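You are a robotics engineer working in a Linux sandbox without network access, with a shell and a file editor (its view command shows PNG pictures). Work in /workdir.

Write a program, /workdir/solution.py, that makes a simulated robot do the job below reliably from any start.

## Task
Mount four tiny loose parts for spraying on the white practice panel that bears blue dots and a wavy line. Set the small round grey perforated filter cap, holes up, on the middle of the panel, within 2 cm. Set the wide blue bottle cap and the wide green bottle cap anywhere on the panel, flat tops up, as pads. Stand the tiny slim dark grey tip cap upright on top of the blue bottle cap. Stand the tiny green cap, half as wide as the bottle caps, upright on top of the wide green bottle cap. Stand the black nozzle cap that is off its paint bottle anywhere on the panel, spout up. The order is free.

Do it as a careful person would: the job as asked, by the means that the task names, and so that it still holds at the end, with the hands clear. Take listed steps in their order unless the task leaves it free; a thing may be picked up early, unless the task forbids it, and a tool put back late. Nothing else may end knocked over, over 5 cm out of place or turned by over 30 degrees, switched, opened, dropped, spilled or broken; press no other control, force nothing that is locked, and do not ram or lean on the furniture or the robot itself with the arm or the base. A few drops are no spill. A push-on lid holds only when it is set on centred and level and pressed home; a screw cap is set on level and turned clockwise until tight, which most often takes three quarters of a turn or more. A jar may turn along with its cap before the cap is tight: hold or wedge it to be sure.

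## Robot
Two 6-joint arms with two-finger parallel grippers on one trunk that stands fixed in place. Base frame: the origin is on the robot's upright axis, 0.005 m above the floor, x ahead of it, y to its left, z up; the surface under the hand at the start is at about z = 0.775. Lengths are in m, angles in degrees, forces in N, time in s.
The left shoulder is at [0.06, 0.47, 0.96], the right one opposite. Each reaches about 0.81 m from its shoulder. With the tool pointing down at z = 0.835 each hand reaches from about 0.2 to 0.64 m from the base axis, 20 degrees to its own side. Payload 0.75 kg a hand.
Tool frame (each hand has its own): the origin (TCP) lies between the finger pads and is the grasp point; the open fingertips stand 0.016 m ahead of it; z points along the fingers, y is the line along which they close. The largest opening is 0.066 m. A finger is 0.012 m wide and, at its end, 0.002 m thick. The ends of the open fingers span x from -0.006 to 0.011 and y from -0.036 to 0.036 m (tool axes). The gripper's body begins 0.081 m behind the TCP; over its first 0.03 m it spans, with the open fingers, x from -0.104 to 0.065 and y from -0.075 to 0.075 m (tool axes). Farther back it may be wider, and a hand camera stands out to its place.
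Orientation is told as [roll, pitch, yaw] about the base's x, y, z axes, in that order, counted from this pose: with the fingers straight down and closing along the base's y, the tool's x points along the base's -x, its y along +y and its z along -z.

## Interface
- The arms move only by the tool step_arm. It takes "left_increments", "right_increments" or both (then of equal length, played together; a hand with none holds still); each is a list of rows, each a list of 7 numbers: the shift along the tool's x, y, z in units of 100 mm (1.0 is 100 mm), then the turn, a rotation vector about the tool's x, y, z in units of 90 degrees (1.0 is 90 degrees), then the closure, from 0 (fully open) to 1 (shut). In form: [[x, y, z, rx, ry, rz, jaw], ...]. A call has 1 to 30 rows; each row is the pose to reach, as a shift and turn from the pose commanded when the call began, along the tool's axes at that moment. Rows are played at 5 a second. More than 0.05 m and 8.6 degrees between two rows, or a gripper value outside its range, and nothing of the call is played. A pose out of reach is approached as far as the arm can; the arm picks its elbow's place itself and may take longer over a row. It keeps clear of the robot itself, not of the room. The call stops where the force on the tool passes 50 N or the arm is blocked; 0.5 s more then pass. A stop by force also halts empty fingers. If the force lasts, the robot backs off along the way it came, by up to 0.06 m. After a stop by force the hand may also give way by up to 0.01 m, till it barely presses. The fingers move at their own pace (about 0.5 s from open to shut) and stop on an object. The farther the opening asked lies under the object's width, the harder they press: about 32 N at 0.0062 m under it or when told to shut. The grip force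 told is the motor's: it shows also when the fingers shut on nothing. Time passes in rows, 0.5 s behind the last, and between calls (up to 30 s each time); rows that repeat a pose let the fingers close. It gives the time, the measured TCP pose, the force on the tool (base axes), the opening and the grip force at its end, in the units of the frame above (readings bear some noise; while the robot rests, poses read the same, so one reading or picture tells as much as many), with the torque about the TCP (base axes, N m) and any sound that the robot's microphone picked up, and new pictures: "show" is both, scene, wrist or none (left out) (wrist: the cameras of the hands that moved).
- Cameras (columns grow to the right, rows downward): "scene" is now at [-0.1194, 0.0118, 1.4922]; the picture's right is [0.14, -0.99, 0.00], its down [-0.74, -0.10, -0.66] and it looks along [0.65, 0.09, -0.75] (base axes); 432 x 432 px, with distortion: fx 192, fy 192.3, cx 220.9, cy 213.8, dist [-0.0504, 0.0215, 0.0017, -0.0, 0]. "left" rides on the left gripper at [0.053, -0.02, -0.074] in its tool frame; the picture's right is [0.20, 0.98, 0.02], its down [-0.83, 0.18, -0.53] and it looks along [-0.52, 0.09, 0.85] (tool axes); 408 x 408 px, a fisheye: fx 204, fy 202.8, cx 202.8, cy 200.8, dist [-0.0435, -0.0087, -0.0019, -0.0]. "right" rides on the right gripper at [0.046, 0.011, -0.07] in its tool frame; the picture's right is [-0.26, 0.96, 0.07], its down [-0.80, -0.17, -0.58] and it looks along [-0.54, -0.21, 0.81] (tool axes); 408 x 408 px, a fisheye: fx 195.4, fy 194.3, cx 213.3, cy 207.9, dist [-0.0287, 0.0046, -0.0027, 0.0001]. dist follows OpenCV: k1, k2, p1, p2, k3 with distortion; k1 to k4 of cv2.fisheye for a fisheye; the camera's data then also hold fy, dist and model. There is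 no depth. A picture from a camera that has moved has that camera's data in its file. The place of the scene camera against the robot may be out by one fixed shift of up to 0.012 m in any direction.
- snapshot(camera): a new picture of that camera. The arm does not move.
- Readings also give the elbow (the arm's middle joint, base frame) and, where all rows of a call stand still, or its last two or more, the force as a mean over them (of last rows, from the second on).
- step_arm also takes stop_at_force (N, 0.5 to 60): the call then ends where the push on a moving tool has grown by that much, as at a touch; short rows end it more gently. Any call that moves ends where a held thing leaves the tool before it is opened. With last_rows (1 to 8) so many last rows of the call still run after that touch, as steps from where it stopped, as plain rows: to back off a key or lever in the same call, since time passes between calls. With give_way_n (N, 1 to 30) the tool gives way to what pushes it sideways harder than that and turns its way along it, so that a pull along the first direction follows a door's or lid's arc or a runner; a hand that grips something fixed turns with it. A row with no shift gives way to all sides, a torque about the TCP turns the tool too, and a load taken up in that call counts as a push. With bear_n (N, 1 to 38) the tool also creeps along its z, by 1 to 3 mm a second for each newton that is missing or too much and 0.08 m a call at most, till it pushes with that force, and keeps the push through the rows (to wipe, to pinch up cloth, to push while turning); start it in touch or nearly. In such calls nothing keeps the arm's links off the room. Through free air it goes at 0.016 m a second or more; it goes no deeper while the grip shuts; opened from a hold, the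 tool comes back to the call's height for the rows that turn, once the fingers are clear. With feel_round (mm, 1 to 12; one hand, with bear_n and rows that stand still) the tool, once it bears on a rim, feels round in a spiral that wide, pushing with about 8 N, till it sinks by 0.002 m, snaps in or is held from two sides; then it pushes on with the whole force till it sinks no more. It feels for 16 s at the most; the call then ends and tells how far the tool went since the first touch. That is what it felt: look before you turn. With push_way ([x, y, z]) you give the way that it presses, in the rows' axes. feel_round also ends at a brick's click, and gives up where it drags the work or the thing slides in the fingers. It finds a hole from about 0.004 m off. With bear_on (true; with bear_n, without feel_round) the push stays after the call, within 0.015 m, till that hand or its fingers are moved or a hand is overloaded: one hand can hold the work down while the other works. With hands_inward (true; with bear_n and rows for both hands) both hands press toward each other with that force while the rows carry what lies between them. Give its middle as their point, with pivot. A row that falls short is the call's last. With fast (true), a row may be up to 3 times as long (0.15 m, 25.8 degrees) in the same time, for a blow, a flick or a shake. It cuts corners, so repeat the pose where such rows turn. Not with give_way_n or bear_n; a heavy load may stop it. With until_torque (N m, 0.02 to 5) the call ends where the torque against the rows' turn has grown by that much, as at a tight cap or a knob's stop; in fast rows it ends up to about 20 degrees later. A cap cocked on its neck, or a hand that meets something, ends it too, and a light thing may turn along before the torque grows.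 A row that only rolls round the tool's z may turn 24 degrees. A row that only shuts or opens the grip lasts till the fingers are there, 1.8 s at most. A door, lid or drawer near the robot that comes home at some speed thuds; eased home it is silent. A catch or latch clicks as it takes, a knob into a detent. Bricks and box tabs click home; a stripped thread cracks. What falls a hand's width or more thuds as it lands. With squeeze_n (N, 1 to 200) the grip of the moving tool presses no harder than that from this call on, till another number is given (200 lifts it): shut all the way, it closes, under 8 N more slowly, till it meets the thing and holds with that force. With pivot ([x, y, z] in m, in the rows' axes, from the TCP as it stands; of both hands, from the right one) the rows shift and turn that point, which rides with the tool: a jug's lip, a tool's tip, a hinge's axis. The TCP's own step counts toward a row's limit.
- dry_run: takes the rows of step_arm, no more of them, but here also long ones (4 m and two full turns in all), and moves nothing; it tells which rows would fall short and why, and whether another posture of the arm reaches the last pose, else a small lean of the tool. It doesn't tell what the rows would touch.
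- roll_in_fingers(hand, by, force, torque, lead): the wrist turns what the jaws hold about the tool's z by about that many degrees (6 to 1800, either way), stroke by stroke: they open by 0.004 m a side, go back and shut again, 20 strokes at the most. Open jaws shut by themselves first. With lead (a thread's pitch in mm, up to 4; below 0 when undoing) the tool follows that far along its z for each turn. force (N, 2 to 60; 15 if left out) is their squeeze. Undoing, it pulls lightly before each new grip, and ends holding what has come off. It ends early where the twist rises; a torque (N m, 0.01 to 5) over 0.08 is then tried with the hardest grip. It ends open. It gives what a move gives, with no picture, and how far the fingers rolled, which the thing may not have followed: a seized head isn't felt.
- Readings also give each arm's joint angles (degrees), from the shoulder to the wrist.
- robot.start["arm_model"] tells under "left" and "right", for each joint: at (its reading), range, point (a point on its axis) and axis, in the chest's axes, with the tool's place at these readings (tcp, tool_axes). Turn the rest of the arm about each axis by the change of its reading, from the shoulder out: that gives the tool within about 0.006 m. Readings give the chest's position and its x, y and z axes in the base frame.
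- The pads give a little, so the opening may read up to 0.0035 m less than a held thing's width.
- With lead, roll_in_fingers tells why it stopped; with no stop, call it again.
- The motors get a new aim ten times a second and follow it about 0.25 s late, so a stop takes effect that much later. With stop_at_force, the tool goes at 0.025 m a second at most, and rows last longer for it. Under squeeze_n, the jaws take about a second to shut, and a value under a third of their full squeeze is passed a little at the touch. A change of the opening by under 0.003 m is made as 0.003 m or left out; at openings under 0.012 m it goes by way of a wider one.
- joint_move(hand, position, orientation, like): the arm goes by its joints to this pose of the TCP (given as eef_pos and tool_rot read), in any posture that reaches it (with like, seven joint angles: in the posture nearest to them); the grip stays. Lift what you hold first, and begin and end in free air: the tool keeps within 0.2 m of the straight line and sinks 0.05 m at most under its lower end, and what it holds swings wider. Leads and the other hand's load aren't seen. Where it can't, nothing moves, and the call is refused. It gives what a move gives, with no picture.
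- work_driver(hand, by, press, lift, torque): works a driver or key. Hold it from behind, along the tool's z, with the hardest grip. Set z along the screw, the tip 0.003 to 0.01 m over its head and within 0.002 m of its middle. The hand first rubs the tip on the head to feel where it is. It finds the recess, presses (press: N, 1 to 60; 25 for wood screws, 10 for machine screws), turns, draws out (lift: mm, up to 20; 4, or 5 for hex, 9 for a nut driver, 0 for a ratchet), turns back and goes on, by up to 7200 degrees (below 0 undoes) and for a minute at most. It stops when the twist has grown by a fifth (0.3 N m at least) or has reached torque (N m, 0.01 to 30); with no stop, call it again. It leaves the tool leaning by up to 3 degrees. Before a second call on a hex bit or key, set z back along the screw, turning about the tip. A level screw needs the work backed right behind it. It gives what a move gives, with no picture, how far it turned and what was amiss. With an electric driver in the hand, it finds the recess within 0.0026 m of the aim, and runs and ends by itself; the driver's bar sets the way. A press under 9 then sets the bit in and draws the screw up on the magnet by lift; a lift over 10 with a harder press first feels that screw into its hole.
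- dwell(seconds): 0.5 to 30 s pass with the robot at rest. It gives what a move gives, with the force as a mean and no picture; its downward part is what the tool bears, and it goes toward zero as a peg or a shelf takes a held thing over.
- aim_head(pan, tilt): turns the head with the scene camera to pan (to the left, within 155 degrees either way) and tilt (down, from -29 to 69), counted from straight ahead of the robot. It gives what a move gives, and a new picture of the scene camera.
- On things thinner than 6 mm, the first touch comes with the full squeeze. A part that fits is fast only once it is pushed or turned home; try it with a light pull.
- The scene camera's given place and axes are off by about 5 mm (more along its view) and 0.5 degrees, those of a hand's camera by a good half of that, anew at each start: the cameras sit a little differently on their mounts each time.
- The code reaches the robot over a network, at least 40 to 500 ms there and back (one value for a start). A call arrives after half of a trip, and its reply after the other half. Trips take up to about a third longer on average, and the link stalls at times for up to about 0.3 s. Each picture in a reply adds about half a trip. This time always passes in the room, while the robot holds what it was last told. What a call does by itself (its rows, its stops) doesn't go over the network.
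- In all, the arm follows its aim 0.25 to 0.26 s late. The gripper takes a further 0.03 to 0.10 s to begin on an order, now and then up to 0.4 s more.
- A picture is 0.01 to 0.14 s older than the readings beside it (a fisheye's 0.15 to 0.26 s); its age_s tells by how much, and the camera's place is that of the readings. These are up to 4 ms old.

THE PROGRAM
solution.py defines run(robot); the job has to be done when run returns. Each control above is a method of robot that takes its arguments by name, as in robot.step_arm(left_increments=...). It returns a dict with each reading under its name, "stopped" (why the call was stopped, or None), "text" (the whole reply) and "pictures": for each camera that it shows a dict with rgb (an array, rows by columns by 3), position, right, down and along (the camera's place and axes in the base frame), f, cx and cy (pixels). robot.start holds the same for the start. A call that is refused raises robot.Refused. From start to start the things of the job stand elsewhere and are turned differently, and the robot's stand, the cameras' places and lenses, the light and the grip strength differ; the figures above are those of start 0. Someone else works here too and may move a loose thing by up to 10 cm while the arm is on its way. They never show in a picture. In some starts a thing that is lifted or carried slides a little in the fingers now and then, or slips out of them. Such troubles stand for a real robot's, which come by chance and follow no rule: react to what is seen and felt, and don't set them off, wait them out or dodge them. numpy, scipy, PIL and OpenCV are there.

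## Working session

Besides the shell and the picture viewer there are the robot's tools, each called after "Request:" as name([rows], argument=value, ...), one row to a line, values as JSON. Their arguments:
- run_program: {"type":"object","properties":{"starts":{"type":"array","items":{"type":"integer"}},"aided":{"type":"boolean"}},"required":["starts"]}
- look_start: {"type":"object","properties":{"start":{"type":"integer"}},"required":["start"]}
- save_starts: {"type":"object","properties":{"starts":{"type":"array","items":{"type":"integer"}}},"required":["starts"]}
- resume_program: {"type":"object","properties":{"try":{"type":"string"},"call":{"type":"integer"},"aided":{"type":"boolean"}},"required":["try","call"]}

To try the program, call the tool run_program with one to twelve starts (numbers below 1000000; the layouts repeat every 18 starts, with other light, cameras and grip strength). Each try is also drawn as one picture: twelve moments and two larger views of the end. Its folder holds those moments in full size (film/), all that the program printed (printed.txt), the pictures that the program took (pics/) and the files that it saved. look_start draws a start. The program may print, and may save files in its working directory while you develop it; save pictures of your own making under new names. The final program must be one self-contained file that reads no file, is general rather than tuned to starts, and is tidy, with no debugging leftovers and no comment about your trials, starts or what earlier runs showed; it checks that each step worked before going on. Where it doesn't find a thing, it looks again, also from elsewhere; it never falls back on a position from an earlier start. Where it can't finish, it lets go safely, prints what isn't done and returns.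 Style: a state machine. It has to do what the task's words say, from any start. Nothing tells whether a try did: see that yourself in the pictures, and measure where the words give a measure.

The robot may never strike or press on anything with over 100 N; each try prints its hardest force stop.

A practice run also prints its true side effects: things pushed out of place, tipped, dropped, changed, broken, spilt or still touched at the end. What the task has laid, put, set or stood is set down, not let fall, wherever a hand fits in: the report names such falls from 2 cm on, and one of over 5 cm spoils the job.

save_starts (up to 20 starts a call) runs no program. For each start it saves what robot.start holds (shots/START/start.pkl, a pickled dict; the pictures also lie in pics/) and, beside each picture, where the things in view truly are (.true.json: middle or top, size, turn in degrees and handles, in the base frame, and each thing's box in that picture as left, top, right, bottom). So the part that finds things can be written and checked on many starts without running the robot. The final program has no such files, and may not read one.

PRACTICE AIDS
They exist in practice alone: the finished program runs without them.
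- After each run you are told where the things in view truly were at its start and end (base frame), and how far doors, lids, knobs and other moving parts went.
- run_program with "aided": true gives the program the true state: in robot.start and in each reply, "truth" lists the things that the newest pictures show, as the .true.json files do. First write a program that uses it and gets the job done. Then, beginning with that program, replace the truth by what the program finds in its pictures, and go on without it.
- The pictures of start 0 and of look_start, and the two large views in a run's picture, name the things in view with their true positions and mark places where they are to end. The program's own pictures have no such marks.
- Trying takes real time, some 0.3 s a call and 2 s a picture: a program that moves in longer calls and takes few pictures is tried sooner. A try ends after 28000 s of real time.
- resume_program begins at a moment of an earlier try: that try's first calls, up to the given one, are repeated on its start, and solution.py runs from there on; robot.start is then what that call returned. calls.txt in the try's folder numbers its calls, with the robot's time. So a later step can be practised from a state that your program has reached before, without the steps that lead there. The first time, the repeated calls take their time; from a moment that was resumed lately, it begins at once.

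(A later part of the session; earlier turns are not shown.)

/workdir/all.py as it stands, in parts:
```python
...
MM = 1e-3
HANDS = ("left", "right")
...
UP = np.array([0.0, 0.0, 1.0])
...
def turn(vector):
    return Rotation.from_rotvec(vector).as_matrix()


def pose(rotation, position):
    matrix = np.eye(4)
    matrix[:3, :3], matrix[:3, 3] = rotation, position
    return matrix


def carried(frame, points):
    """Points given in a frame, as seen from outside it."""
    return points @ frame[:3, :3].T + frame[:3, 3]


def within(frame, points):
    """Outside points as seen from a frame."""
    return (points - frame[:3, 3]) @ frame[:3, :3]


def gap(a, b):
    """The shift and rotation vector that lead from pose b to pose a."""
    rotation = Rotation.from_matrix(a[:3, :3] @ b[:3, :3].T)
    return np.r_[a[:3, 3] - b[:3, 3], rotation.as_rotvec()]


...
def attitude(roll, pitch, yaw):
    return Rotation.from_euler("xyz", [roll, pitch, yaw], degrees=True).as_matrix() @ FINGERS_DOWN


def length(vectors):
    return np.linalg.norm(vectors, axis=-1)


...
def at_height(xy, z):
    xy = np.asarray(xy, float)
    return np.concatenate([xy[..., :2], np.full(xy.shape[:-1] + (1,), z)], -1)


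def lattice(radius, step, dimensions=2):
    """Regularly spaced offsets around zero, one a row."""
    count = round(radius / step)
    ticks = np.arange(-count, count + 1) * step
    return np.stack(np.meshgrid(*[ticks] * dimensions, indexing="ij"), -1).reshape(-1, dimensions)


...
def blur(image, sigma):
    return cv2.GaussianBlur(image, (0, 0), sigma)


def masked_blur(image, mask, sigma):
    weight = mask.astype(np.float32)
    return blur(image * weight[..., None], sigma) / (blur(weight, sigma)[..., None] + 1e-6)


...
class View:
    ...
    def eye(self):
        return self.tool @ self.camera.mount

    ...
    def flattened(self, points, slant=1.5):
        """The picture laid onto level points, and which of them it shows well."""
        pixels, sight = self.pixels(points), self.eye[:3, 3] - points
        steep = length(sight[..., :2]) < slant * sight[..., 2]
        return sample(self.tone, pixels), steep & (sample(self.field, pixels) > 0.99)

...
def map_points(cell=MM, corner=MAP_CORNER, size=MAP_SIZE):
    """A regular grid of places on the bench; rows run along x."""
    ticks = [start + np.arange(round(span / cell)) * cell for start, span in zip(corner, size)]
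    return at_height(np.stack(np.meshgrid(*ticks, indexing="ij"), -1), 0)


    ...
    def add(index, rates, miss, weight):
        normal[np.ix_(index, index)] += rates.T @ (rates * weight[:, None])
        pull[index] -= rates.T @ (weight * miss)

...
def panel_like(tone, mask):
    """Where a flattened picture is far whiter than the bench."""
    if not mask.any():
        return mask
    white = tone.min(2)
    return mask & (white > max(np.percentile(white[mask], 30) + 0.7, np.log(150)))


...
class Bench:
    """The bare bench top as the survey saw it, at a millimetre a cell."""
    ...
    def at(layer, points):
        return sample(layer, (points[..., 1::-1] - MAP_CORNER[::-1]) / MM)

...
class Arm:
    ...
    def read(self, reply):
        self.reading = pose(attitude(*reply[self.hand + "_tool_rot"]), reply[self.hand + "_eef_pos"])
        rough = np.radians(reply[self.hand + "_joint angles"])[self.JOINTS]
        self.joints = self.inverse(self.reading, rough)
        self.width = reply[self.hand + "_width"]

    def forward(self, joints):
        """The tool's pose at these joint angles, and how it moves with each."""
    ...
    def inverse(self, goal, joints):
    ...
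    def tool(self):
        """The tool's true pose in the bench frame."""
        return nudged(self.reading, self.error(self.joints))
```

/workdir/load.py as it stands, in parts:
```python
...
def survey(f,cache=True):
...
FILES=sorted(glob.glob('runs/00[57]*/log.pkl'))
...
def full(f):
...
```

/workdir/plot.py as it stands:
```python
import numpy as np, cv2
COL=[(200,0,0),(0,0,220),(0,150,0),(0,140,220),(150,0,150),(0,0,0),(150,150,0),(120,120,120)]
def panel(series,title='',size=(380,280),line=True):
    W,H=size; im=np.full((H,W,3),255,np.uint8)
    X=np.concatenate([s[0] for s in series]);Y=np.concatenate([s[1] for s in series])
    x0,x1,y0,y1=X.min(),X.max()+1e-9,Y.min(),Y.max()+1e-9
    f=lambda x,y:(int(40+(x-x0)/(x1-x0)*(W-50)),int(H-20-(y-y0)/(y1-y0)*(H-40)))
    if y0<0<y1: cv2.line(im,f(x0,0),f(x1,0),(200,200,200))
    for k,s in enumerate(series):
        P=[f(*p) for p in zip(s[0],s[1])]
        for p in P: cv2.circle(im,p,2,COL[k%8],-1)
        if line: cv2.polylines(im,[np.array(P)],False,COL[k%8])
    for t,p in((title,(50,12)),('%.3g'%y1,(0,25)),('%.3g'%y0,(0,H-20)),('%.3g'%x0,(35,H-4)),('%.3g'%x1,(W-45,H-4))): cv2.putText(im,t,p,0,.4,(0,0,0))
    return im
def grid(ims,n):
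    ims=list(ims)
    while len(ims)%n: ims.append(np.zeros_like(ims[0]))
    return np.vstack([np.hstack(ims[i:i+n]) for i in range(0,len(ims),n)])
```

```bash
cd /workdir && cat > src/p3_see.py <<'E'
# ---------------------------------------------------------------- the parts and the panel

@dataclass(frozen=True)
class Part:
    """A round part. Its rims are circles that show when it stands upright, each given as
    radius and height in mm, weight as an edge, and weight for being lighter inside."""

    name: str
    diameter: float
    height: float
    grip: float     # how far above its foot the fingertips take it
    colour: tuple   # of its top against the bench: lighter, greener than red, bluer than green
    rims: tuple


BOTTLE_CAP_RIMS = ((16.8, 16, 0.6, 0), (17, 0.5, 0.4, 0))
FILTER = Part("filter cap", 24 * MM, 8.3 * MM, 3.5 * MM, (0.05, 0.04, 0.16),
              ((11.5, 8.3, 0.45, 0), (8.5, 8.3, 0, -0.45), (4.5, 8.3, 0, -0.45)))
BLUE_PAD = Part("blue bottle cap", 34 * MM, 16 * MM, 7 * MM, (0, 0.55, 0.53), BOTTLE_CAP_RIMS)
GREEN_PAD = Part("green bottle cap", 34 * MM, 16 * MM, 7 * MM, (-0.2, 0.65, -0.14), BOTTLE_CAP_RIMS)
GREEN_CAP = Part("tiny green cap", 17 * MM, 13 * MM, 6 * MM, (-0.1, 0.53, -0.38),
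                 ((8.5, 13, 0.65, 0), (8.7, 1, 0.5, 0)))
NOZZLE = Part("nozzle cap", 24 * MM, 33 * MM, 8 * MM, (-0.55, 0.06, 0.09),
              ((12, 14, 0.45, 0), (5.5, 17, 0.25, -0.35), (12, 0.5, 0.3, -0.3)))
TIP_CAP = Part("tip cap", 11 * MM, 20 * MM, 10 * MM, (-0.45, 0.08, 0.05),
               ((3.6, 19.5, 0.4, -0.4), (5.5, 3, 0.5, 0.1)))
PARTS = (FILTER, BLUE_PAD, GREEN_PAD, GREEN_CAP, NOZZLE, TIP_CAP)
COLOUR_AXES = np.float32([[1 / 3, 1 / 3, 1 / 3], [-1, 1, 0], [0, -1, 1]])
COLOUR_LEEWAY = np.float32([0.5, 0.22, 0.25])


def ring_mean(field, radius, cell, winding):
    """The mean on a circle round each cell of a complex field, unwound so many times."""
    offsets = lattice(radius + 2 * cell, cell) @ [1, 1j]
    weights = np.exp(-2 * ((abs(offsets) - radius) / cell) ** 2)
    kernel = np.exp(1j * winding * np.angle(offsets)) * weights / weights.sum()
    kernel = kernel.reshape(round(len(kernel) ** 0.5), -1)
    return sum(cv2.filter2D(np.float32(side(field)), -1, np.float32(side(kernel)))
               for side in (np.real, np.imag))


def likeness(part, view, points, cell):
    """How much a picture shows the part standing on each point of a grid, and how surely."""
    score, sure = 0, 0
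    for index, (radius, height, edge, light) in enumerate(part.rims):
        tone, mask = view.flattened(points + height * MM * UP, 1.4)
        along_x, along_y = np.gradient(blur(tone, 0.5 * MM / cell), cell / MM, axis=(0, 1))
        slopes = (along_x + 1j * along_y) * mask[..., None]
        lines = (slopes ** 2).mean(2) / (blur((abs(slopes) ** 2).mean(2), MM / cell) + 0.04 ** 2)
        shading = slopes.mean(2) / np.hypot(abs(slopes.mean(2)), 0.05)
        score += edge * ring_mean(lines, radius * MM, cell, 2)
        score -= light * ring_mean(shading, radius * MM, cell, 1)
        sure += ring_mean(mask, radius * MM, cell, 0) / len(part.rims)
        if index == 0:
            colour = (masked_blur(tone, mask, radius * MM / cell / 3) - view.gain) @ COLOUR_AXES.T
            score -= mask * np.clip(length((colour - part.colour) / COLOUR_LEEWAY) - 1, 0, 1) / 2
    return score, sure


E
cat > a11.py <<'E'
from load import *
pos,_=pickle.load(open('v/pos.pkl','rb'))
KEY=dict(zip(('filter','blue','green','small','nozzle','tip'),PARTS))
k=int(sys.argv[1])
for f in FILES[k::2]:
    log,arms,V,T,B,N=full(f);t0=time.time();o=''
    P=map_points(MM,(.16,-.46),(.5,.9))
    for n,part in KEY.items():
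        if len(sys.argv)>2 and n not in sys.argv[2:]:continue
        S=np.zeros(P.shape[:2]);W=S+.5
        for v in V:
            c=np.round((v.eye[:2,3]-P[0,0,:2])/MM).astype(int);sl=tuple(slice(max(a-220,0),a+220) for a in c)
            s,w=likeness(part,v,P[sl],MM);S[sl]+=s;W[sl]+=w
        S/=W;d=length(P[...,:2]-pos[f,n]);F=np.where(d>.008,S,-1);i=np.unravel_index(F.argmax(),F.shape)
        o+=' | %s %.2f %.2f (%.0f %.0f)'%(n,S[d<.002].max(),F.max(),*P[i][:2]*1000)
    print(f[9:16],o,'%.0f'%(time.time()-t0))
E
python3 a11.py 0 >o0 & python3 a11.py 1 >o1; wait; cat o0 o1
```

```text
start0/  | filter 0.66 0.38 (467 312) | blue 0.79 0.18 (210 -446) | green 0.59 0.34 (509 -179) | small 0.77 0.27 (522 223) | nozzle 0.88 0.37 (255 -153) | tip 0.75 0.42 (548 -425) 17
start19  | filter 0.73 0.34 (620 318) | blue 0.83 0.32 (203 -281) | green 0.70 0.57 (475 -209) | small 0.81 0.27 (632 322) | nozzle 0.94 0.38 (610 309) | tip 0.57 0.51 (329 -406) 16
start21  | filter 0.67 0.36 (651 -335) | blue 0.74 0.28 (480 253) | green 0.72 0.34 (526 -134) | small 0.73 0.22 (642 -352) | nozzle 0.87 0.32 (525 -358) | tip 0.71 0.45 (629 -127) 18
start23  | filter 0.53 0.36 (519 417) | blue 0.73 0.25 (233 -414) | green 0.69 0.27 (512 -168) | small 0.73 0.21 (620 -388) | nozzle 0.88 0.32 (589 290) | tip 0.59 0.41 (595 -192) 19
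start25  | filter 0.69 0.39 (551 -284) | blue 0.65 0.25 (196 -272) | green 0.65 0.37 (552 -176) | small 0.81 0.33 (248 -407) | nozzle 0.90 0.31 (582 -387) | tip 0.80 0.54 (629 -213) 19
start27  | filter 0.70 0.35 (560 343) | blue 0.81 0.30 (200 -290) | green 0.69 0.40 (488 -244) | small 0.68 0.29 (208 -291) | nozzle 0.75 0.33 (207 -286) | tip 0.63 0.50 (330 -422) 19
start29  | filter 0.72 0.39 (448 270) | blue 0.73 0.25 (234 -428) | green 0.63 0.36 (536 -223) | small 0.66 0.25 (512 168) | nozzle 0.62 0.36 (279 -419) | tip 0.66 0.45 (634 -438) 19
start16  | filter 0.61 0.40 (600 -442) | blue 0.71 0.26 (190 -284) | green 0.61 0.26 (496 -246) | small 0.70 0.36 (184 -269) | nozzle 0.74 0.33 (245 -402) | tip 0.60 0.43 (615 -438) 17
start20  | filter 0.80 0.40 (652 -154) | blue 0.79 0.26 (600 -393) | green 0.64 0.33 (469 -155) | small 0.69 0.27 (604 -399) | nozzle 1.01 0.35 (212 -150) | tip 0.44 0.57 (581 -355) 17
start22  | filter 0.68 0.38 (490 418) | blue 0.72 0.26 (191 -272) | green 0.68 0.27 (510 -168) | small 0.64 0.36 (248 -417) | nozzle 0.88 0.34 (532 -69) | tip 0.60 0.41 (287 419) 18
start24  | filter 0.70 0.33 (516 -84) | blue 0.72 0.38 (547 214) | green 0.66 0.33 (539 -174) | small 0.76 0.25 (188 272) | nozzle 0.81 0.31 (564 -353) | tip 0.68 0.48 (622 -154) 18
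start26  | filter 0.62 0.37 (463 306) | blue 0.79 0.26 (190 -264) | green 0.65 0.32 (506 -182) | small 0.74 0.33 (235 -405) | nozzle 0.77 0.29 (402 -389) | tip 0.58 0.48 (588 -409) 19
start28  | filter 0.67 0.36 (551 365) | blue 0.77 0.33 (209 -285) | green 0.69 0.33 (209 -285) | small 0.75 0.29 (580 -382) | nozzle 0.79 0.32 (624 -218) | tip 0.77 0.39 (588 -121) 19
start31  | filter 0.83 0.37 (629 -437) | blue 0.81 0.27 (195 -282) | green 0.74 0.42 (496 -180) | small 0.67 0.29 (238 -423) | nozzle 0.85 0.35 (592 -397) | tip 0.57 0.47 (654 -194) 19
```

```bash
cd /workdir && cat > a12.py <<'E'
from load import *
pos,_=pickle.load(open('v/pos.pkl','rb'))
k=int(sys.argv[1]);cell=MM
def feats(tone,mask,r,e1=.04,e2=.05):
    ax,ay=np.gradient(blur(tone,.5),axis=(0,1));sl=(ax+1j*ay)*mask[...,None]
    lines=(sl**2).mean(2)/(blur((abs(sl)**2).mean(2),1)+e1**2);sh=sl.mean(2)/np.hypot(abs(sl.mean(2)),e2)
    return [x for q in r for x in(ring_mean(lines,q*MM,cell,2),-ring_mean(sh,q*MM,cell,1))]
out=[]
for f in FILES[k::2]:
    log,arms,V,T,B,N=full(f)
    P=map_points(MM,(.16,-.46),(.5,.9))
    for grp in [V]+[[v] for v in N if length(v.tool[:2,3]-pos[f,'tip'])<.03]:
        S=np.zeros(P.shape[:2]+(19,),np.float32);W=np.zeros(P.shape[:2],np.float32)
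        for v in grp:
            c=np.round((v.eye[:2,3]-P[0,0,:2])/MM).astype(int);sl=tuple(slice(max(a-220,0),a+220) for a in c);F=[]
            e=v.eye[:3,3]
            Q=at_height(P[sl],19.5*MM);t,m=v.flattened(Q,1.4);b=B.at(B.tone,e+(Q-e)*e[2]/(e[2]-19.5*MM))
            F+=feats(t,m,[3.6,6.5])+feats(t-b,m,[3.6])+[np.maximum(x*s,0) for x,s in zip(feats(b,m,[3.6]),(1,-1))]
            col=(masked_blur(t,m,1.2)-v.gain)@COLOUR_AXES.T
            F+=[m*np.clip(length((col-TIP_CAP.colour)/[.4,.1,.15])-1,0,1)]
            Q=at_height(P[sl],3*MM);t2,m2=v.flattened(Q,1.4);F+=feats(t2,m2,[5.5,3,10])
            Q=at_height(P[sl],12*MM);t2,m2=v.flattened(Q,1.4);b=B.at(B.tone,e+(Q-e)*e[2]/(e[2]-12*MM));F+=feats(t2,m2,[4.7])+feats(t2-b,m2,[4.7])
            w=(.2/length(P[sl]-e))**2 if len(grp)>1 else np.ones(m.shape)
            S[sl]+=np.dstack(F)*w[...,None];W[sl]+=ring_mean(m,3.6*MM,MM,0)*w
        S/=np.maximum(W+.3*(len(grp)>1),1)[...,None]
        sc=.4*S[...,0]-.4*S[...,1]+.5*S[...,9]+.1*S[...,10]+.4*S[...,4]-.4*S[...,5]-.5*S[...,8]
        d=length(P[...,:2]-pos[f,'tip']);lv=B.at(blur(B.level,12),P)
        S=np.dstack([S,lv,W,P[...,:2]])
        pk=(sc==ndimage.maximum_filter(sc,5))&(d>.012)&(sc>.3)
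        i=np.unravel_index(np.where(d<.002,sc,-9).argmax(),d.shape)
        out.append((f,len(grp),S[i] if len(grp)>1 or '19' not in f else None,S[pk]))
pickle.dump(out,open('v/tf%d.pkl'%k,'wb'))
E
python3 a12.py 0 >o0 & python3 a12.py 1 >o1; wait
cat > a13.py <<'E'
import pickle,numpy as np
from scipy.optimize import minimize
np.set_printoptions(precision=2,suppress=True,linewidth=200)
D=pickle.load(open('v/tf0.pkl','rb'))+pickle.load(open('v/tf1.pkl','rb'))
names='topE topS 6.5E 6.5S dE dS mapE mapS col footE footS 3E 3S 10E 10S midE midS dmidE dmidS lv'.split()
Xp=np.array([d[2] for d in D if d[2] is not None]);Xn=np.vstack([d[3] for d in D]);print(Xp.shape,Xn.shape)
def fit(use):
    I=[names.index(u) for u in use.split()]
    f=lambda w:np.logaddexp(0,-(Xp[:,I]@w[:-1]+w[-1])).sum()*3+np.logaddexp(0,Xn[:,I]@w[:-1]+w[-1]).sum()+.1*(w[:-1]**2).sum()
    r=minimize(f,np.zeros(len(I)+1));w=r.x[:-1];w=w/np.median(Xp[:,I]@w)
    print('loss %.1f'%r.fun,{u:round(float(x),2) for u,x in zip(use.split(),w)})
    for g in(18,1):print('  ',' '.join('%.2f/%.2f'%(d[2][I]@w if d[2] is not None else 0,(d[3][:,I]@w).max()) for d in D if d[1]==g))
for n,a,b in zip(names,Xp.T,Xn.T):print(n,'%.2f %.2f | %.2f %.2f'%(a.mean(),a.std(),b.mean(),b.std()),end=';  ')
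print()
fit(' '.join(names));fit('topE topS footE footS col');fit('dE dS footE footS col');fit('dE dS footE footS col 3S 10S');fit('topE topS footE footS col 3S 10S');fit('dE dS footE footS col 3S 10S dmidE')
E
python3 a13.py
```

```text
(27, 23) (1640, 23)
topE 0.86 0.26 | 0.22 0.15;  topS -0.77 0.13 | -0.38 0.16;  6.5E 0.02 0.06 | -0.02 0.11;  6.5S -0.09 0.09 | -0.09 0.16;  dE 0.79 0.30 | 0.10 0.12;  dS -0.72 0.19 | -0.20 0.15;  mapE 0.09 0.16 | 0.15 0.14;  mapS 0.20 0.18 | 0.28 0.18;  col 0.02 0.04 | 0.05 0.12;  footE 0.47 0.23 | 0.11 0.16;  footS 0.38 0.30 | 0.07 0.27;  3E 0.19 0.15 | 0.03 0.13;  3S -0.25 0.17 | 0.05 0.24;  10E 0.08 0.09 | 0.01 0.09;  10S -0.27 0.14 | -0.02 0.15;  midE 0.17 0.11 | 0.01 0.13;  midS -0.23 0.18 | -0.03 0.20;  dmidE 0.11 0.08 | 0.01 0.08;  dmidS -0.09 0.20 | -0.02 0.13;  lv 0.83 0.29 | 0.78 0.33;  
loss 26.3 {'topE': 0.28, 'topS': -0.15, '6.5E': 0.03, '6.5S': 0.01, 'dE': 0.23, 'dS': -0.18, 'mapE': 0.07, 'mapS': 0.01, 'col': -0.21, 'footE': 0.16, 'footS': 0.24, '3E': 0.1, '3S': -0.22, '10E': 0.09, '10S': -0.16, 'midE': 0.17, 'midS': -0.09, 'dmidE': 0.09, 'dmidS': -0.08, 'lv': 0.04}
   0.92/0.32 0.72/0.41 0.80/0.47 1.00/0.41 0.95/0.37 0.87/0.60 0.92/0.35 0.70/0.48 0.73/0.59 0.75/0.48 0.80/0.36 0.71/0.41 0.99/0.37 0.90/0.49
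   1.19/0.65 1.25/0.64 0.00/0.55 1.03/0.53 1.50/0.39 1.49/0.42 1.22/0.44 1.35/0.46 1.27/0.56 1.34/0.53 1.03/0.50 1.35/0.65 1.24/0.44 1.57/0.45
loss 67.6 {'topE': 0.65, 'topS': -0.34, 'footE': 0.54, 'footS': 0.1, 'col': -0.38}
   0.91/0.46 0.70/0.72 0.85/0.45 0.89/0.51 1.00/0.58 0.83/0.65 0.83/0.52 0.83/0.45 0.61/0.56 0.67/0.54 0.79/0.46 0.63/0.51 1.04/0.50 0.77/0.57
   1.19/0.82 1.33/0.70 0.00/0.77 1.31/0.63 1.68/0.51 1.70/0.73 1.38/0.61 1.50/0.72 1.30/0.70 1.39/0.73 1.00/0.61 1.42/0.94 1.43/0.57 1.75/0.53
loss 66.9 {'dE': 0.59, 'dS': -0.42, 'footE': 0.45, 'footS': 0.09, 'col': -0.42}
   0.88/0.31 0.57/0.40 0.79/0.40 0.80/0.38 1.00/0.45 0.65/0.39 0.81/0.36 0.20/0.40 0.48/0.51 0.71/0.39 0.81/0.49 0.64/0.38 0.93/0.40 0.74/0.42
   1.08/0.51 1.22/0.50 0.00/0.72 1.24/0.39 1.62/0.37 1.59/0.45 1.25/0.41 1.42/0.57 1.04/0.76 1.28/0.50 1.05/0.57 1.37/0.72 1.38/0.56 1.69/0.34
loss 46.2 {'dE': 0.49, 'dS': -0.34, 'footE': 0.27, 'footS': 0.31, 'col': -0.35, '3S': -0.52, '10S': -0.29}
   0.89/0.41 0.59/0.31 0.89/0.44 0.98/0.36 1.00/0.40 0.71/0.37 0.91/0.34 0.45/0.41 0.59/0.48 0.80/0.42 0.77/0.43 0.82/0.34 1.04/0.33 0.88/0.49
   1.08/0.55 1.33/0.63 0.00/0.52 1.04/0.37 1.75/0.39 1.70/0.42 1.20/0.48 1.54/0.47 1.20/0.63 1.39/0.50 0.91/0.40 1.55/0.74 1.27/0.50 1.82/0.37
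loss 46.5 {'topE': 0.5, 'topS': -0.33, 'footE': 0.36, 'footS': 0.24, 'col': -0.33, '3S': -0.36, '10S': -0.31}
   0.89/0.43 0.69/0.68 0.88/0.47 1.00/0.43 0.98/0.58 0.83/0.51 0.89/0.48 0.92/0.38 0.65/0.46 0.74/0.44 0.75/0.45 0.76/0.42 1.07/0.47 0.87/0.45
   1.13/0.74 1.34/0.66 0.00/0.56 1.11/0.59 1.71/0.48 1.71/0.52 1.30/0.52 1.53/0.61 1.37/0.53 1.43/0.64 0.86/0.46 1.49/0.88 1.29/0.62 1.78/0.55
loss 44.4 {'dE': 0.47, 'dS': -0.32, 'footE': 0.28, 'footS': 0.31, 'col': -0.33, '3S': -0.52, '10S': -0.28, 'dmidE': 0.26}
   0.91/0.34 0.62/0.31 0.89/0.46 1.00/0.36 0.98/0.38 0.75/0.41 0.91/0.33 0.45/0.41 0.63/0.54 0.79/0.42 0.76/0.44 0.82/0.34 1.02/0.36 0.92/0.52
   1.10/0.54 1.34/0.63 0.00/0.46 1.07/0.37 1.72/0.42 1.66/0.44 1.16/0.55 1.49/0.44 1.19/0.65 1.39/0.54 0.92/0.45 1.55/0.67 1.25/0.47 1.80/0.40
```

```bash
cd /workdir && cat > a14.py <<'E'
from load import *
log,arms,V,T=survey(FILES[0])
for h,a in arms.items():
    print(np.degrees(a.limits).T,'\n',a.pivots,'\n',a.axes,np.degrees(a.home),within(a.home_tool,a.pivots[4]))
a=arms['left'];q0=V[0].joints
for xyz in[(.3,.42,.2),(.3,.42,.25),(.24,.29,.13),(.24,.29,.02),(.2,.36,.02),(.24,.05,.13),(.48,.05,.13),(.45,-.1,.02),(.45,-.1,.08)]:
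  for lean,tw in((-35,0),(0,0),(10,0),(30,0),(30,40),(50,0)):
    y=np.degrees(np.arctan2(xyz[1]-.47,xyz[0]-.06));g=pose(attitude(0,-lean,y+tw),np.add(xyz,[0,0,.78]));q=a.inverse(g,q0)
    print(xyz,lean,tw,np.degrees(q).round(),'%.3f'%length(carried(g,np.array([0,0,-.2]))-a.pivots[1]),'%.3f'%length(gap(g,a.forward(q)[0])))
S=[pickle.load(open(f,'rb')) for f in glob.glob('shots/*/start.pkl')]
for h in HANDS:
    X=np.array([s[h+'_eef_pos']+s[h+'_tool_rot'] for s in S]);print(X.min(0),X.max(0))
E
python3 a14.py
```

```text
[[-175. -104.    2. -175. -105. -175.]
 [ 175.   70.  178.  175.  126.  175.]] 
 [[0.06 0.47 0.91]
 [0.06 0.47 0.96]
 [0.13 0.41 1.25]
 [0.29 0.28 1.24]
 [0.36 0.21 1.24]
 [0.36 0.21 1.13]] 
 [[ 0.    0.   -1.  ]
 [ 0.65  0.76  0.  ]
 [ 0.65  0.76  0.  ]
 [-0.76  0.65  0.03]
 [ 0.65  0.76 -0.  ]
 [ 0.01 -0.01  1.  ]] [40.54  7.34 84.61  0.09 88.7  40.54] [-0.   0.  -0.2]
[[-175. -104.    2. -175. -105. -175.]
 [ 175.   70.  178.  175.  126.  175.]] 
 [[ 0.06 -0.47  0.91]
 [ 0.06 -0.47  0.96]
 [ 0.15 -0.3   1.2 ]
 [ 0.24 -0.12  1.22]
 [ 0.29 -0.03  1.24]
 [ 0.29 -0.04  1.13]] 
 [[ 0.    0.    1.  ]
 [-0.89  0.47  0.  ]
 [-0.89  0.47  0.  ]
 [ 0.46  0.88  0.13]
 [-0.89  0.47  0.  ]
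 [-0.01 -0.01 -1.  ]] [62.26 28.51 53.77  0.09 98.59 62.05] [-0.  -0.  -0.2]
(0.3, 0.42, 0.2) -35 0 [ 12.   4. 108.  -0. 103.  -0.] 0.404 0.000
(0.3, 0.42, 0.2) 0 0 [ 12. -19. 125.   0.  74.  -0.] 0.329 0.000
(0.3, 0.42, 0.2) 10 0 [ 12. -26. 131.   0.  65.  -0.] 0.302 0.000
(0.3, 0.42, 0.2) 30 0 [ 12. -40. 144.   0.  45.  -0.] 0.242 0.000
(0.3, 0.42, 0.2) 30 40 [ 33. -31. 140. -30.  60.  73.] 0.264 0.000
(0.3, 0.42, 0.2) 50 0 [ 12. -51. 158.   0.  23.  -0.] 0.175 0.000
(0.3, 0.42, 0.25) -35 0 [ 12.   1. 101.  -0. 113.  -0.] 0.429 0.000
(0.3, 0.42, 0.25) 0 0 [ 12. -21. 117.   0.  84.  -0.] 0.365 0.000
(0.3, 0.42, 0.25) 10 0 [ 12. -28. 123.   0.  75.  -0.] 0.340 0.000
(0.3, 0.42, 0.25) 30 0 [ 12. -41. 135.   0.  56.  -0.] 0.283 0.000
(0.3, 0.42, 0.25) 30 40 [ 33. -34. 131. -28.  69.  68.] 0.303 0.000
(0.3, 0.42, 0.25) 50 0 [ 12. -54. 149.   0.  35.  -0.] 0.219 0.000
(0.24, 0.29, 0.13) -35 0 [ 45.  12. 112.  -0.  91.  -0.] 0.386 0.000
(0.24, 0.29, 0.13) 0 0 [ 45. -12. 133.   0.  59.  -0.] 0.295 0.000
(0.24, 0.29, 0.13) 10 0 [ 45. -18. 139.   0.  49.  -0.] 0.264 0.000
(0.24, 0.29, 0.13) 30 0 [ 45. -29. 153.   0.  26.  -0.] 0.198 0.000
(0.24, 0.29, 0.13) 30 40 [ 65. -21. 147. -38.  44.  85.] 0.226 0.000
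(0.24, 0.29, 0.13) 50 0 [ 45. -34. 167.  -0.  -2.   0.] 0.128 0.000
(0.24, 0.29, 0.02) -35 0 [ 45.  26. 116.  -0.  72.  -0.] 0.369 0.000
(0.24, 0.29, 0.02) 0 0 [ 45.   6. 141.  -0.  33.  -0.] 0.258 0.000
(0.24, 0.29, 0.02) 10 0 [ 45.   2. 148.  -0.  20.  -0.] 0.223 0.000
(0.24, 0.29, 0.02) 30 0 [ 45.   1. 162.  -0. -12.  -0.] 0.155 0.000
(0.24, 0.29, 0.02) 30 40 [ 65.   5. 155. -81.  26. 136.] 0.189 0.000
(0.24, 0.29, 0.02) 50 0 [ 45.  19. 171.  -0. -60.  -0.] 0.106 0.000
(0.2, 0.36, 0.02) -35 0 [ 38.  18. 133.  -0.  64.  -0.] 0.293 0.000
(0.2, 0.36, 0.02) 0 0 [ 38.  -5. 156.  -0.  28.  -0.] 0.182 0.000
(0.2, 0.36, 0.02) 10 0 [ 38.  -9. 163.   0.  16.  -0.] 0.148 0.000
(0.2, 0.36, 0.02) 30 0 [ 38.  -9. 176.  -0. -17.  -0.] 0.079 0.000
(0.2, 0.36, 0.02) 30 40 [ 70.  -3. 168. -81.  29. 149.] 0.121 0.000
(0.2, 0.36, 0.02) 50 0 [  38.   52.  184.   -0. -106.   -0.] 0.040 0.000
(0.24, 0.05, 0.13) -35 0 [ 67.  52.  43.   0. 120.  -0.] 0.583 0.000
(0.24, 0.05, 0.13) 0 0 [67. 24. 86.  0. 70. -0.] 0.481 0.000
(0.24, 0.05, 0.13) 10 0 [67. 18. 96. -0. 56. -0.] 0.447 0.000
(0.24, 0.05, 0.13) 30 0 [ 67.   9. 114.  -0.  27.  -0.] 0.377 0.000
(0.24, 0.05, 0.13) 30 40 [ 76.  14. 107. -33.  44.  71.] 0.405 0.000
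(0.24, 0.05, 0.13) 50 0 [ 67.   6. 129.   0.  -5.  -0.] 0.314 0.000
(0.48, 0.05, 0.13) -35 0 [ 45.  74.   1.   0. 138.   0.] 0.718 0.115
(0.48, 0.05, 0.13) 0 0 [ 45.  69.   1.   0. 109.  -0.] 0.612 0.009
(0.48, 0.05, 0.13) 10 0 [45. 47. 46.  0. 77. -0.] 0.578 0.000
(0.48, 0.05, 0.13) 30 0 [45. 32. 77.  0. 41. -0.] 0.509 0.000
(0.48, 0.05, 0.13) 30 40 [ 52.  38.  67. -26.  57.  58.] 0.536 0.000
(0.48, 0.05, 0.13) 50 0 [45. 27. 96.  0.  7. -0.] 0.448 0.000
(0.45, -0.1, 0.02) -35 0 [ 55.  80.   4.   0. 124.   2.] 0.805 0.218
(0.45, -0.1, 0.02) 0 0 [56. 78.  6. -0. 96.  0.] 0.692 0.086
(0.45, -0.1, 0.02) 10 0 [56. 78.  7. -0. 85.  0.] 0.657 0.051
(0.45, -0.1, 0.02) 30 0 [56. 65. 37. -0. 48. -0.] 0.591 0.000
(0.45, -0.1, 0.02) 30 40 [ 62.  76.  15. -22.  69.  50.] 0.617 0.014
(0.45, -0.1, 0.02) 50 0 [56. 55. 66. -0.  9. -0.] 0.538 0.000
(0.45, -0.1, 0.08) -35 0 [ 55.  77.   2.   0. 129.   3.] 0.808 0.223
(0.45, -0.1, 0.08) 0 0 [ 56.  74.   4.  -0. 102.   0.] 0.698 0.093
(0.45, -0.1, 0.08) 10 0 [56. 74.  4. -0. 92.  0.] 0.663 0.058
(0.45, -0.1, 0.08) 30 0 [56. 61. 33.  0. 56. -0.] 0.595 0.000
(0.45, -0.1, 0.08) 30 40 [ 62.  72.  12. -21.  75.  47.] 0.622 0.018
(0.45, -0.1, 0.08) 50 0 [56. 49. 66. -0. 16. -0.] 0.538 0.000
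[ 0.26  0.05  0.97  0.2   0.3  -0.1 ] [0.45 0.32 1.09 0.8  0.8  0.1 ]
[ 0.27 -0.7   0.97 -0.9   0.2   0.  ] [ 0.41 -0.04  1.1   1.3   1.7   0.2 ]
```

```bash
cd /workdir && python3 - <<'E'
s=open('src/p3_see.py').read()
s=s.replace("((11.5, 8.3, 0.45, 0), (8.5, 8.3, 0, -0.45), (4.5, 8.3, 0, -0.45))","((11.5, 8.3, 0.45, 0.15), (8.5, 8.3, 0, -0.3), (7.3, 8.3, -0.2, 0), (4.5, 8.3, 0, -0.2))")
s=s.replace("((3.6, 19.5, 0.4, -0.4), (5.5, 3, 0.5, 0.1))","((3.6, 19.5, 0.42, -0.28), (5.5, 3, 0.3, 0.2), (3, 3, 0, -0.3), (10, 3, 0, -0.25))")
s=s.replace("((16.8, 16, 0.6, 0), (17, 0.5, 0.4, 0))","((16.8, 16, 0.6, 0), (17, 0.5, 0.5, 0))")
s=s.replace("- 1, 0, 1) / 2","- 1, 0, 1) * 0.7")
s+='''def find(part, views, points):
    """The score of the part's standing on each point of a level grid."""
    cell = points[1, 0, 0] - points[0, 0, 0]
    scores, weights = np.zeros((2,) + points.shape[:2])
    for view in views:
        near = abs(points - view.eye[:3, 3]) < 1.3 * view.eye[2, 3]
        window = np.ix_(near[:, 0, 0], near[0, :, 1])
        if min(points[window].shape[:2]) > 10:
            score, sure = likeness(part, view, points[window], cell)
            sharpness = (0.2 / length(points[window] - view.eye[:3, 3])) ** 2
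            scores[window] += sharpness * score
            weights[window] += sharpness * sure
    return scores / np.maximum(weights + 0.2, 1)


PANEL_HALF = np.array([75, 50]) * MM
PANEL_THICKNESS = 3 * MM


def whiteness(views):
    """A map layer: 1 where the pictures show white, -1 where not, 0 where they show nothing."""
    flats = [view.flattened(at_height(map_points(), PANEL_THICKNESS)) for view in views]
    return np.float32(np.sign(sum(2 * panel_like(tone, mask) - mask for tone, mask in flats)))


def outline_contrast(white, centres, angle):
    """Along the panel's outline: 1 where it is white inside and not outside."""
    corners = np.array([[1, 1], [-1, 1], [-1, -1], [1, -1]])
    outline = np.linspace(corners, np.roll(corners, 1, 0), 12, endpoint=False).reshape(-1, 2)
    inside, outside = (Bench.at(white, centres[..., None, :2] + outline * (PANEL_HALF + margin)
                                @ turn(angle * UP)[:2, :2].T) for margin in (-4 * MM, 4 * MM))
    return (inside - outside) / 2, abs(inside * outside)


def find_panel(views):
    """The pose of the panel's top, or None."""
    white = blur(whiteness(views), 2)
    centres, angles = map_points(6 * MM).reshape(-1, 3), np.radians(np.arange(0, 180, 6))
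    for _ in range(2):
        scores = np.array([outline_contrast(white, centres, a)[0].mean(-1) for a in angles])
        a, c = np.unravel_index(scores.argmax(), scores.shape)
        panel = pose(turn(angles[a] * UP), at_height(centres[c], PANEL_THICKNESS))
        centres = centres[c, :2] + lattice(6 * MM, MM)
        angles = angles[a] + np.radians(np.arange(-5, 5.1, 0.5))
    return panel if scores.max() > 0.65 else None


'''
open('src/p3_see.py','w').write(s)
E
cat > a11.py <<'E'
from load import *
pos,_=pickle.load(open('v/pos.pkl','rb'))
KEY=dict(zip(('filter','blue','green','small','nozzle','tip'),PARTS))
k=int(sys.argv[1])
for f in FILES[k::2]:
    log,arms,V,T,B,N=full(f);t0=time.time();o=''
    P=map_points();pn=find_panel(V);t1=time.time()
    for n,part in KEY.items():
        if len(sys.argv)>2 and n not in sys.argv[2:]:continue
        S=find(part,V,P);d=length(P[...,:2]-pos[f,n]);F=np.where(d>.008,S,-1);i=np.unravel_index(F.argmax(),F.shape)
        o+=' | %s %.2f %.2f'%(n[:2],S[d<.002].max(),F.max())
        for v in N:
            if length(v.tool[:2,3]-pos[f,n])<.03:
                Q=map_points(.5*MM,pos[f,n]-.04,[.08,.08]);S=find(part,[v],Q);i=np.unravel_index(S.argmax(),S.shape);o+=' (%.2f %.1f)'%(S.max(),length(Q[i][:2]-pos[f,n])*1000);break
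    print(f[14:16],(pn[:2,3]-T['panel']['centre'][:2])*1000,'%.0f'%((np.degrees(np.arctan2(pn[1,0],pn[0,0]))-T['panel']['yaw'])%180),o,'%.0f %.0f'%(t1-t0,time.time()-t1))
E
python3 a11.py 0 >o0 & python3 a11.py 1 >o1; wait; cat o0 o1
```

```text
0/ [-1. -1.] 0  | fi 0.78 0.19 (1.10 0.0) | bl 0.88 0.20 (1.00 0.0) | gr 0.69 0.24 (0.85 0.0) | sm 0.80 0.27 (0.92 0.0) | no 0.91 0.35 (0.89 0.5) | ti 0.78 0.42 (1.05 0.5) 4 37
19 [2. 1.] 0  | fi 0.84 0.26 (1.07 0.0) | bl 0.96 0.35 | gr 0.80 0.50 | sm 0.87 0.26 (1.05 0.0) | no 1.00 0.41 (1.05 0.0) | ti 0.69 0.62 (0.44 44.6) 3 28
21 [1. 1.] 0  | fi 0.72 0.19 | bl 0.85 0.26 | gr 0.81 0.26 | sm 0.70 0.15 | no 0.92 0.37 (0.93 0.0) | ti 0.72 0.43 (1.11 0.0) 3 34
23 [ 4. -1.] 0  | fi 0.61 0.19 (0.91 0.0) | bl 0.82 0.27 | gr 0.78 0.27 | sm 0.74 0.19 (1.08 0.0) | no 0.94 0.37 (1.01 0.0) | ti 0.71 0.40 (1.47 0.7) 3 30
25 [1. 4.] 0  | fi 0.70 0.19 (1.08 0.0) | bl 0.79 0.24 | gr 0.73 0.25 | sm 0.81 0.29 (1.08 0.5) | no 0.94 0.37 (0.87 0.0) | ti 0.85 0.44 (1.52 0.5) 3 30
27 [-5. -0.] 1  | fi 0.83 0.25 (1.05 0.0) | bl 0.92 0.33 | gr 0.78 0.33 | sm 0.64 0.30 (0.92 0.0) | no 0.78 0.36 (0.86 0.0) | ti 0.76 0.48 (1.23 0.5) 3 27
29 [ 3. -5.] 179  | fi 0.81 0.20 (1.09 0.0) | bl 0.91 0.25 | gr 0.73 0.32 | sm 0.71 0.26 (0.95 0.0) | no 0.64 0.44 (0.72 0.7) | ti 0.76 0.47 (1.40 0.5) 3 30
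16 [0. 1.] 0  | fi 0.65 0.21 (0.83 0.0) | bl 0.81 0.24 (0.93 0.0) | gr 0.69 0.24 (0.71 0.0) | sm 0.74 0.30 (0.75 0.0) | no 0.77 0.41 (0.86 0.5) | ti 0.84 0.41 (1.16 0.5) 4 33
20 [0. 1.] 0  | fi 0.87 0.23 (1.09 0.0) | bl 0.88 0.21 | gr 0.80 0.23 | sm 0.68 0.20 (1.05 0.5) | no 1.07 0.37 (1.01 0.0) | ti 0.48 0.47 (0.79 1.0) 3 33
22 [-0.  1.] 0  | fi 0.76 0.21 | bl 0.82 0.23 | gr 0.77 0.23 | sm 0.62 0.35 | no 0.94 0.39 (0.91 0.5) | ti 0.62 0.40 (1.29 0.7) 3 31
24 [ 1. -3.] 180  | fi 0.82 0.21 (1.08 0.0) | bl 0.83 0.27 | gr 0.79 0.24 | sm 0.83 0.20 (1.14 0.0) | no 0.87 0.37 (0.69 0.0) | ti 0.62 0.36 (1.14 0.0) 3 33
26 [-1. -1.] 0  | fi 0.68 0.22 (1.08 0.0) | bl 0.88 0.23 | gr 0.75 0.23 | sm 0.79 0.29 (0.98 0.0) | no 0.81 0.34 | ti 0.58 0.39 3 32
28 [-1. -0.] 0  | fi 0.77 0.24 (1.02 0.0) | bl 0.90 0.32 | gr 0.79 0.32 | sm 0.74 0.29 (1.04 0.0) | no 0.81 0.37 (0.85 0.5) | ti 0.85 0.42 (1.55 0.0) 3 29
31 [ 2. -9.] 0  | fi 0.93 0.20 (1.13 0.0) | bl 0.92 0.31 | gr 0.84 0.31 | sm 0.81 0.32 (1.05 0.0) | no 0.90 0.37 | ti 0.66 0.42 3 27
```

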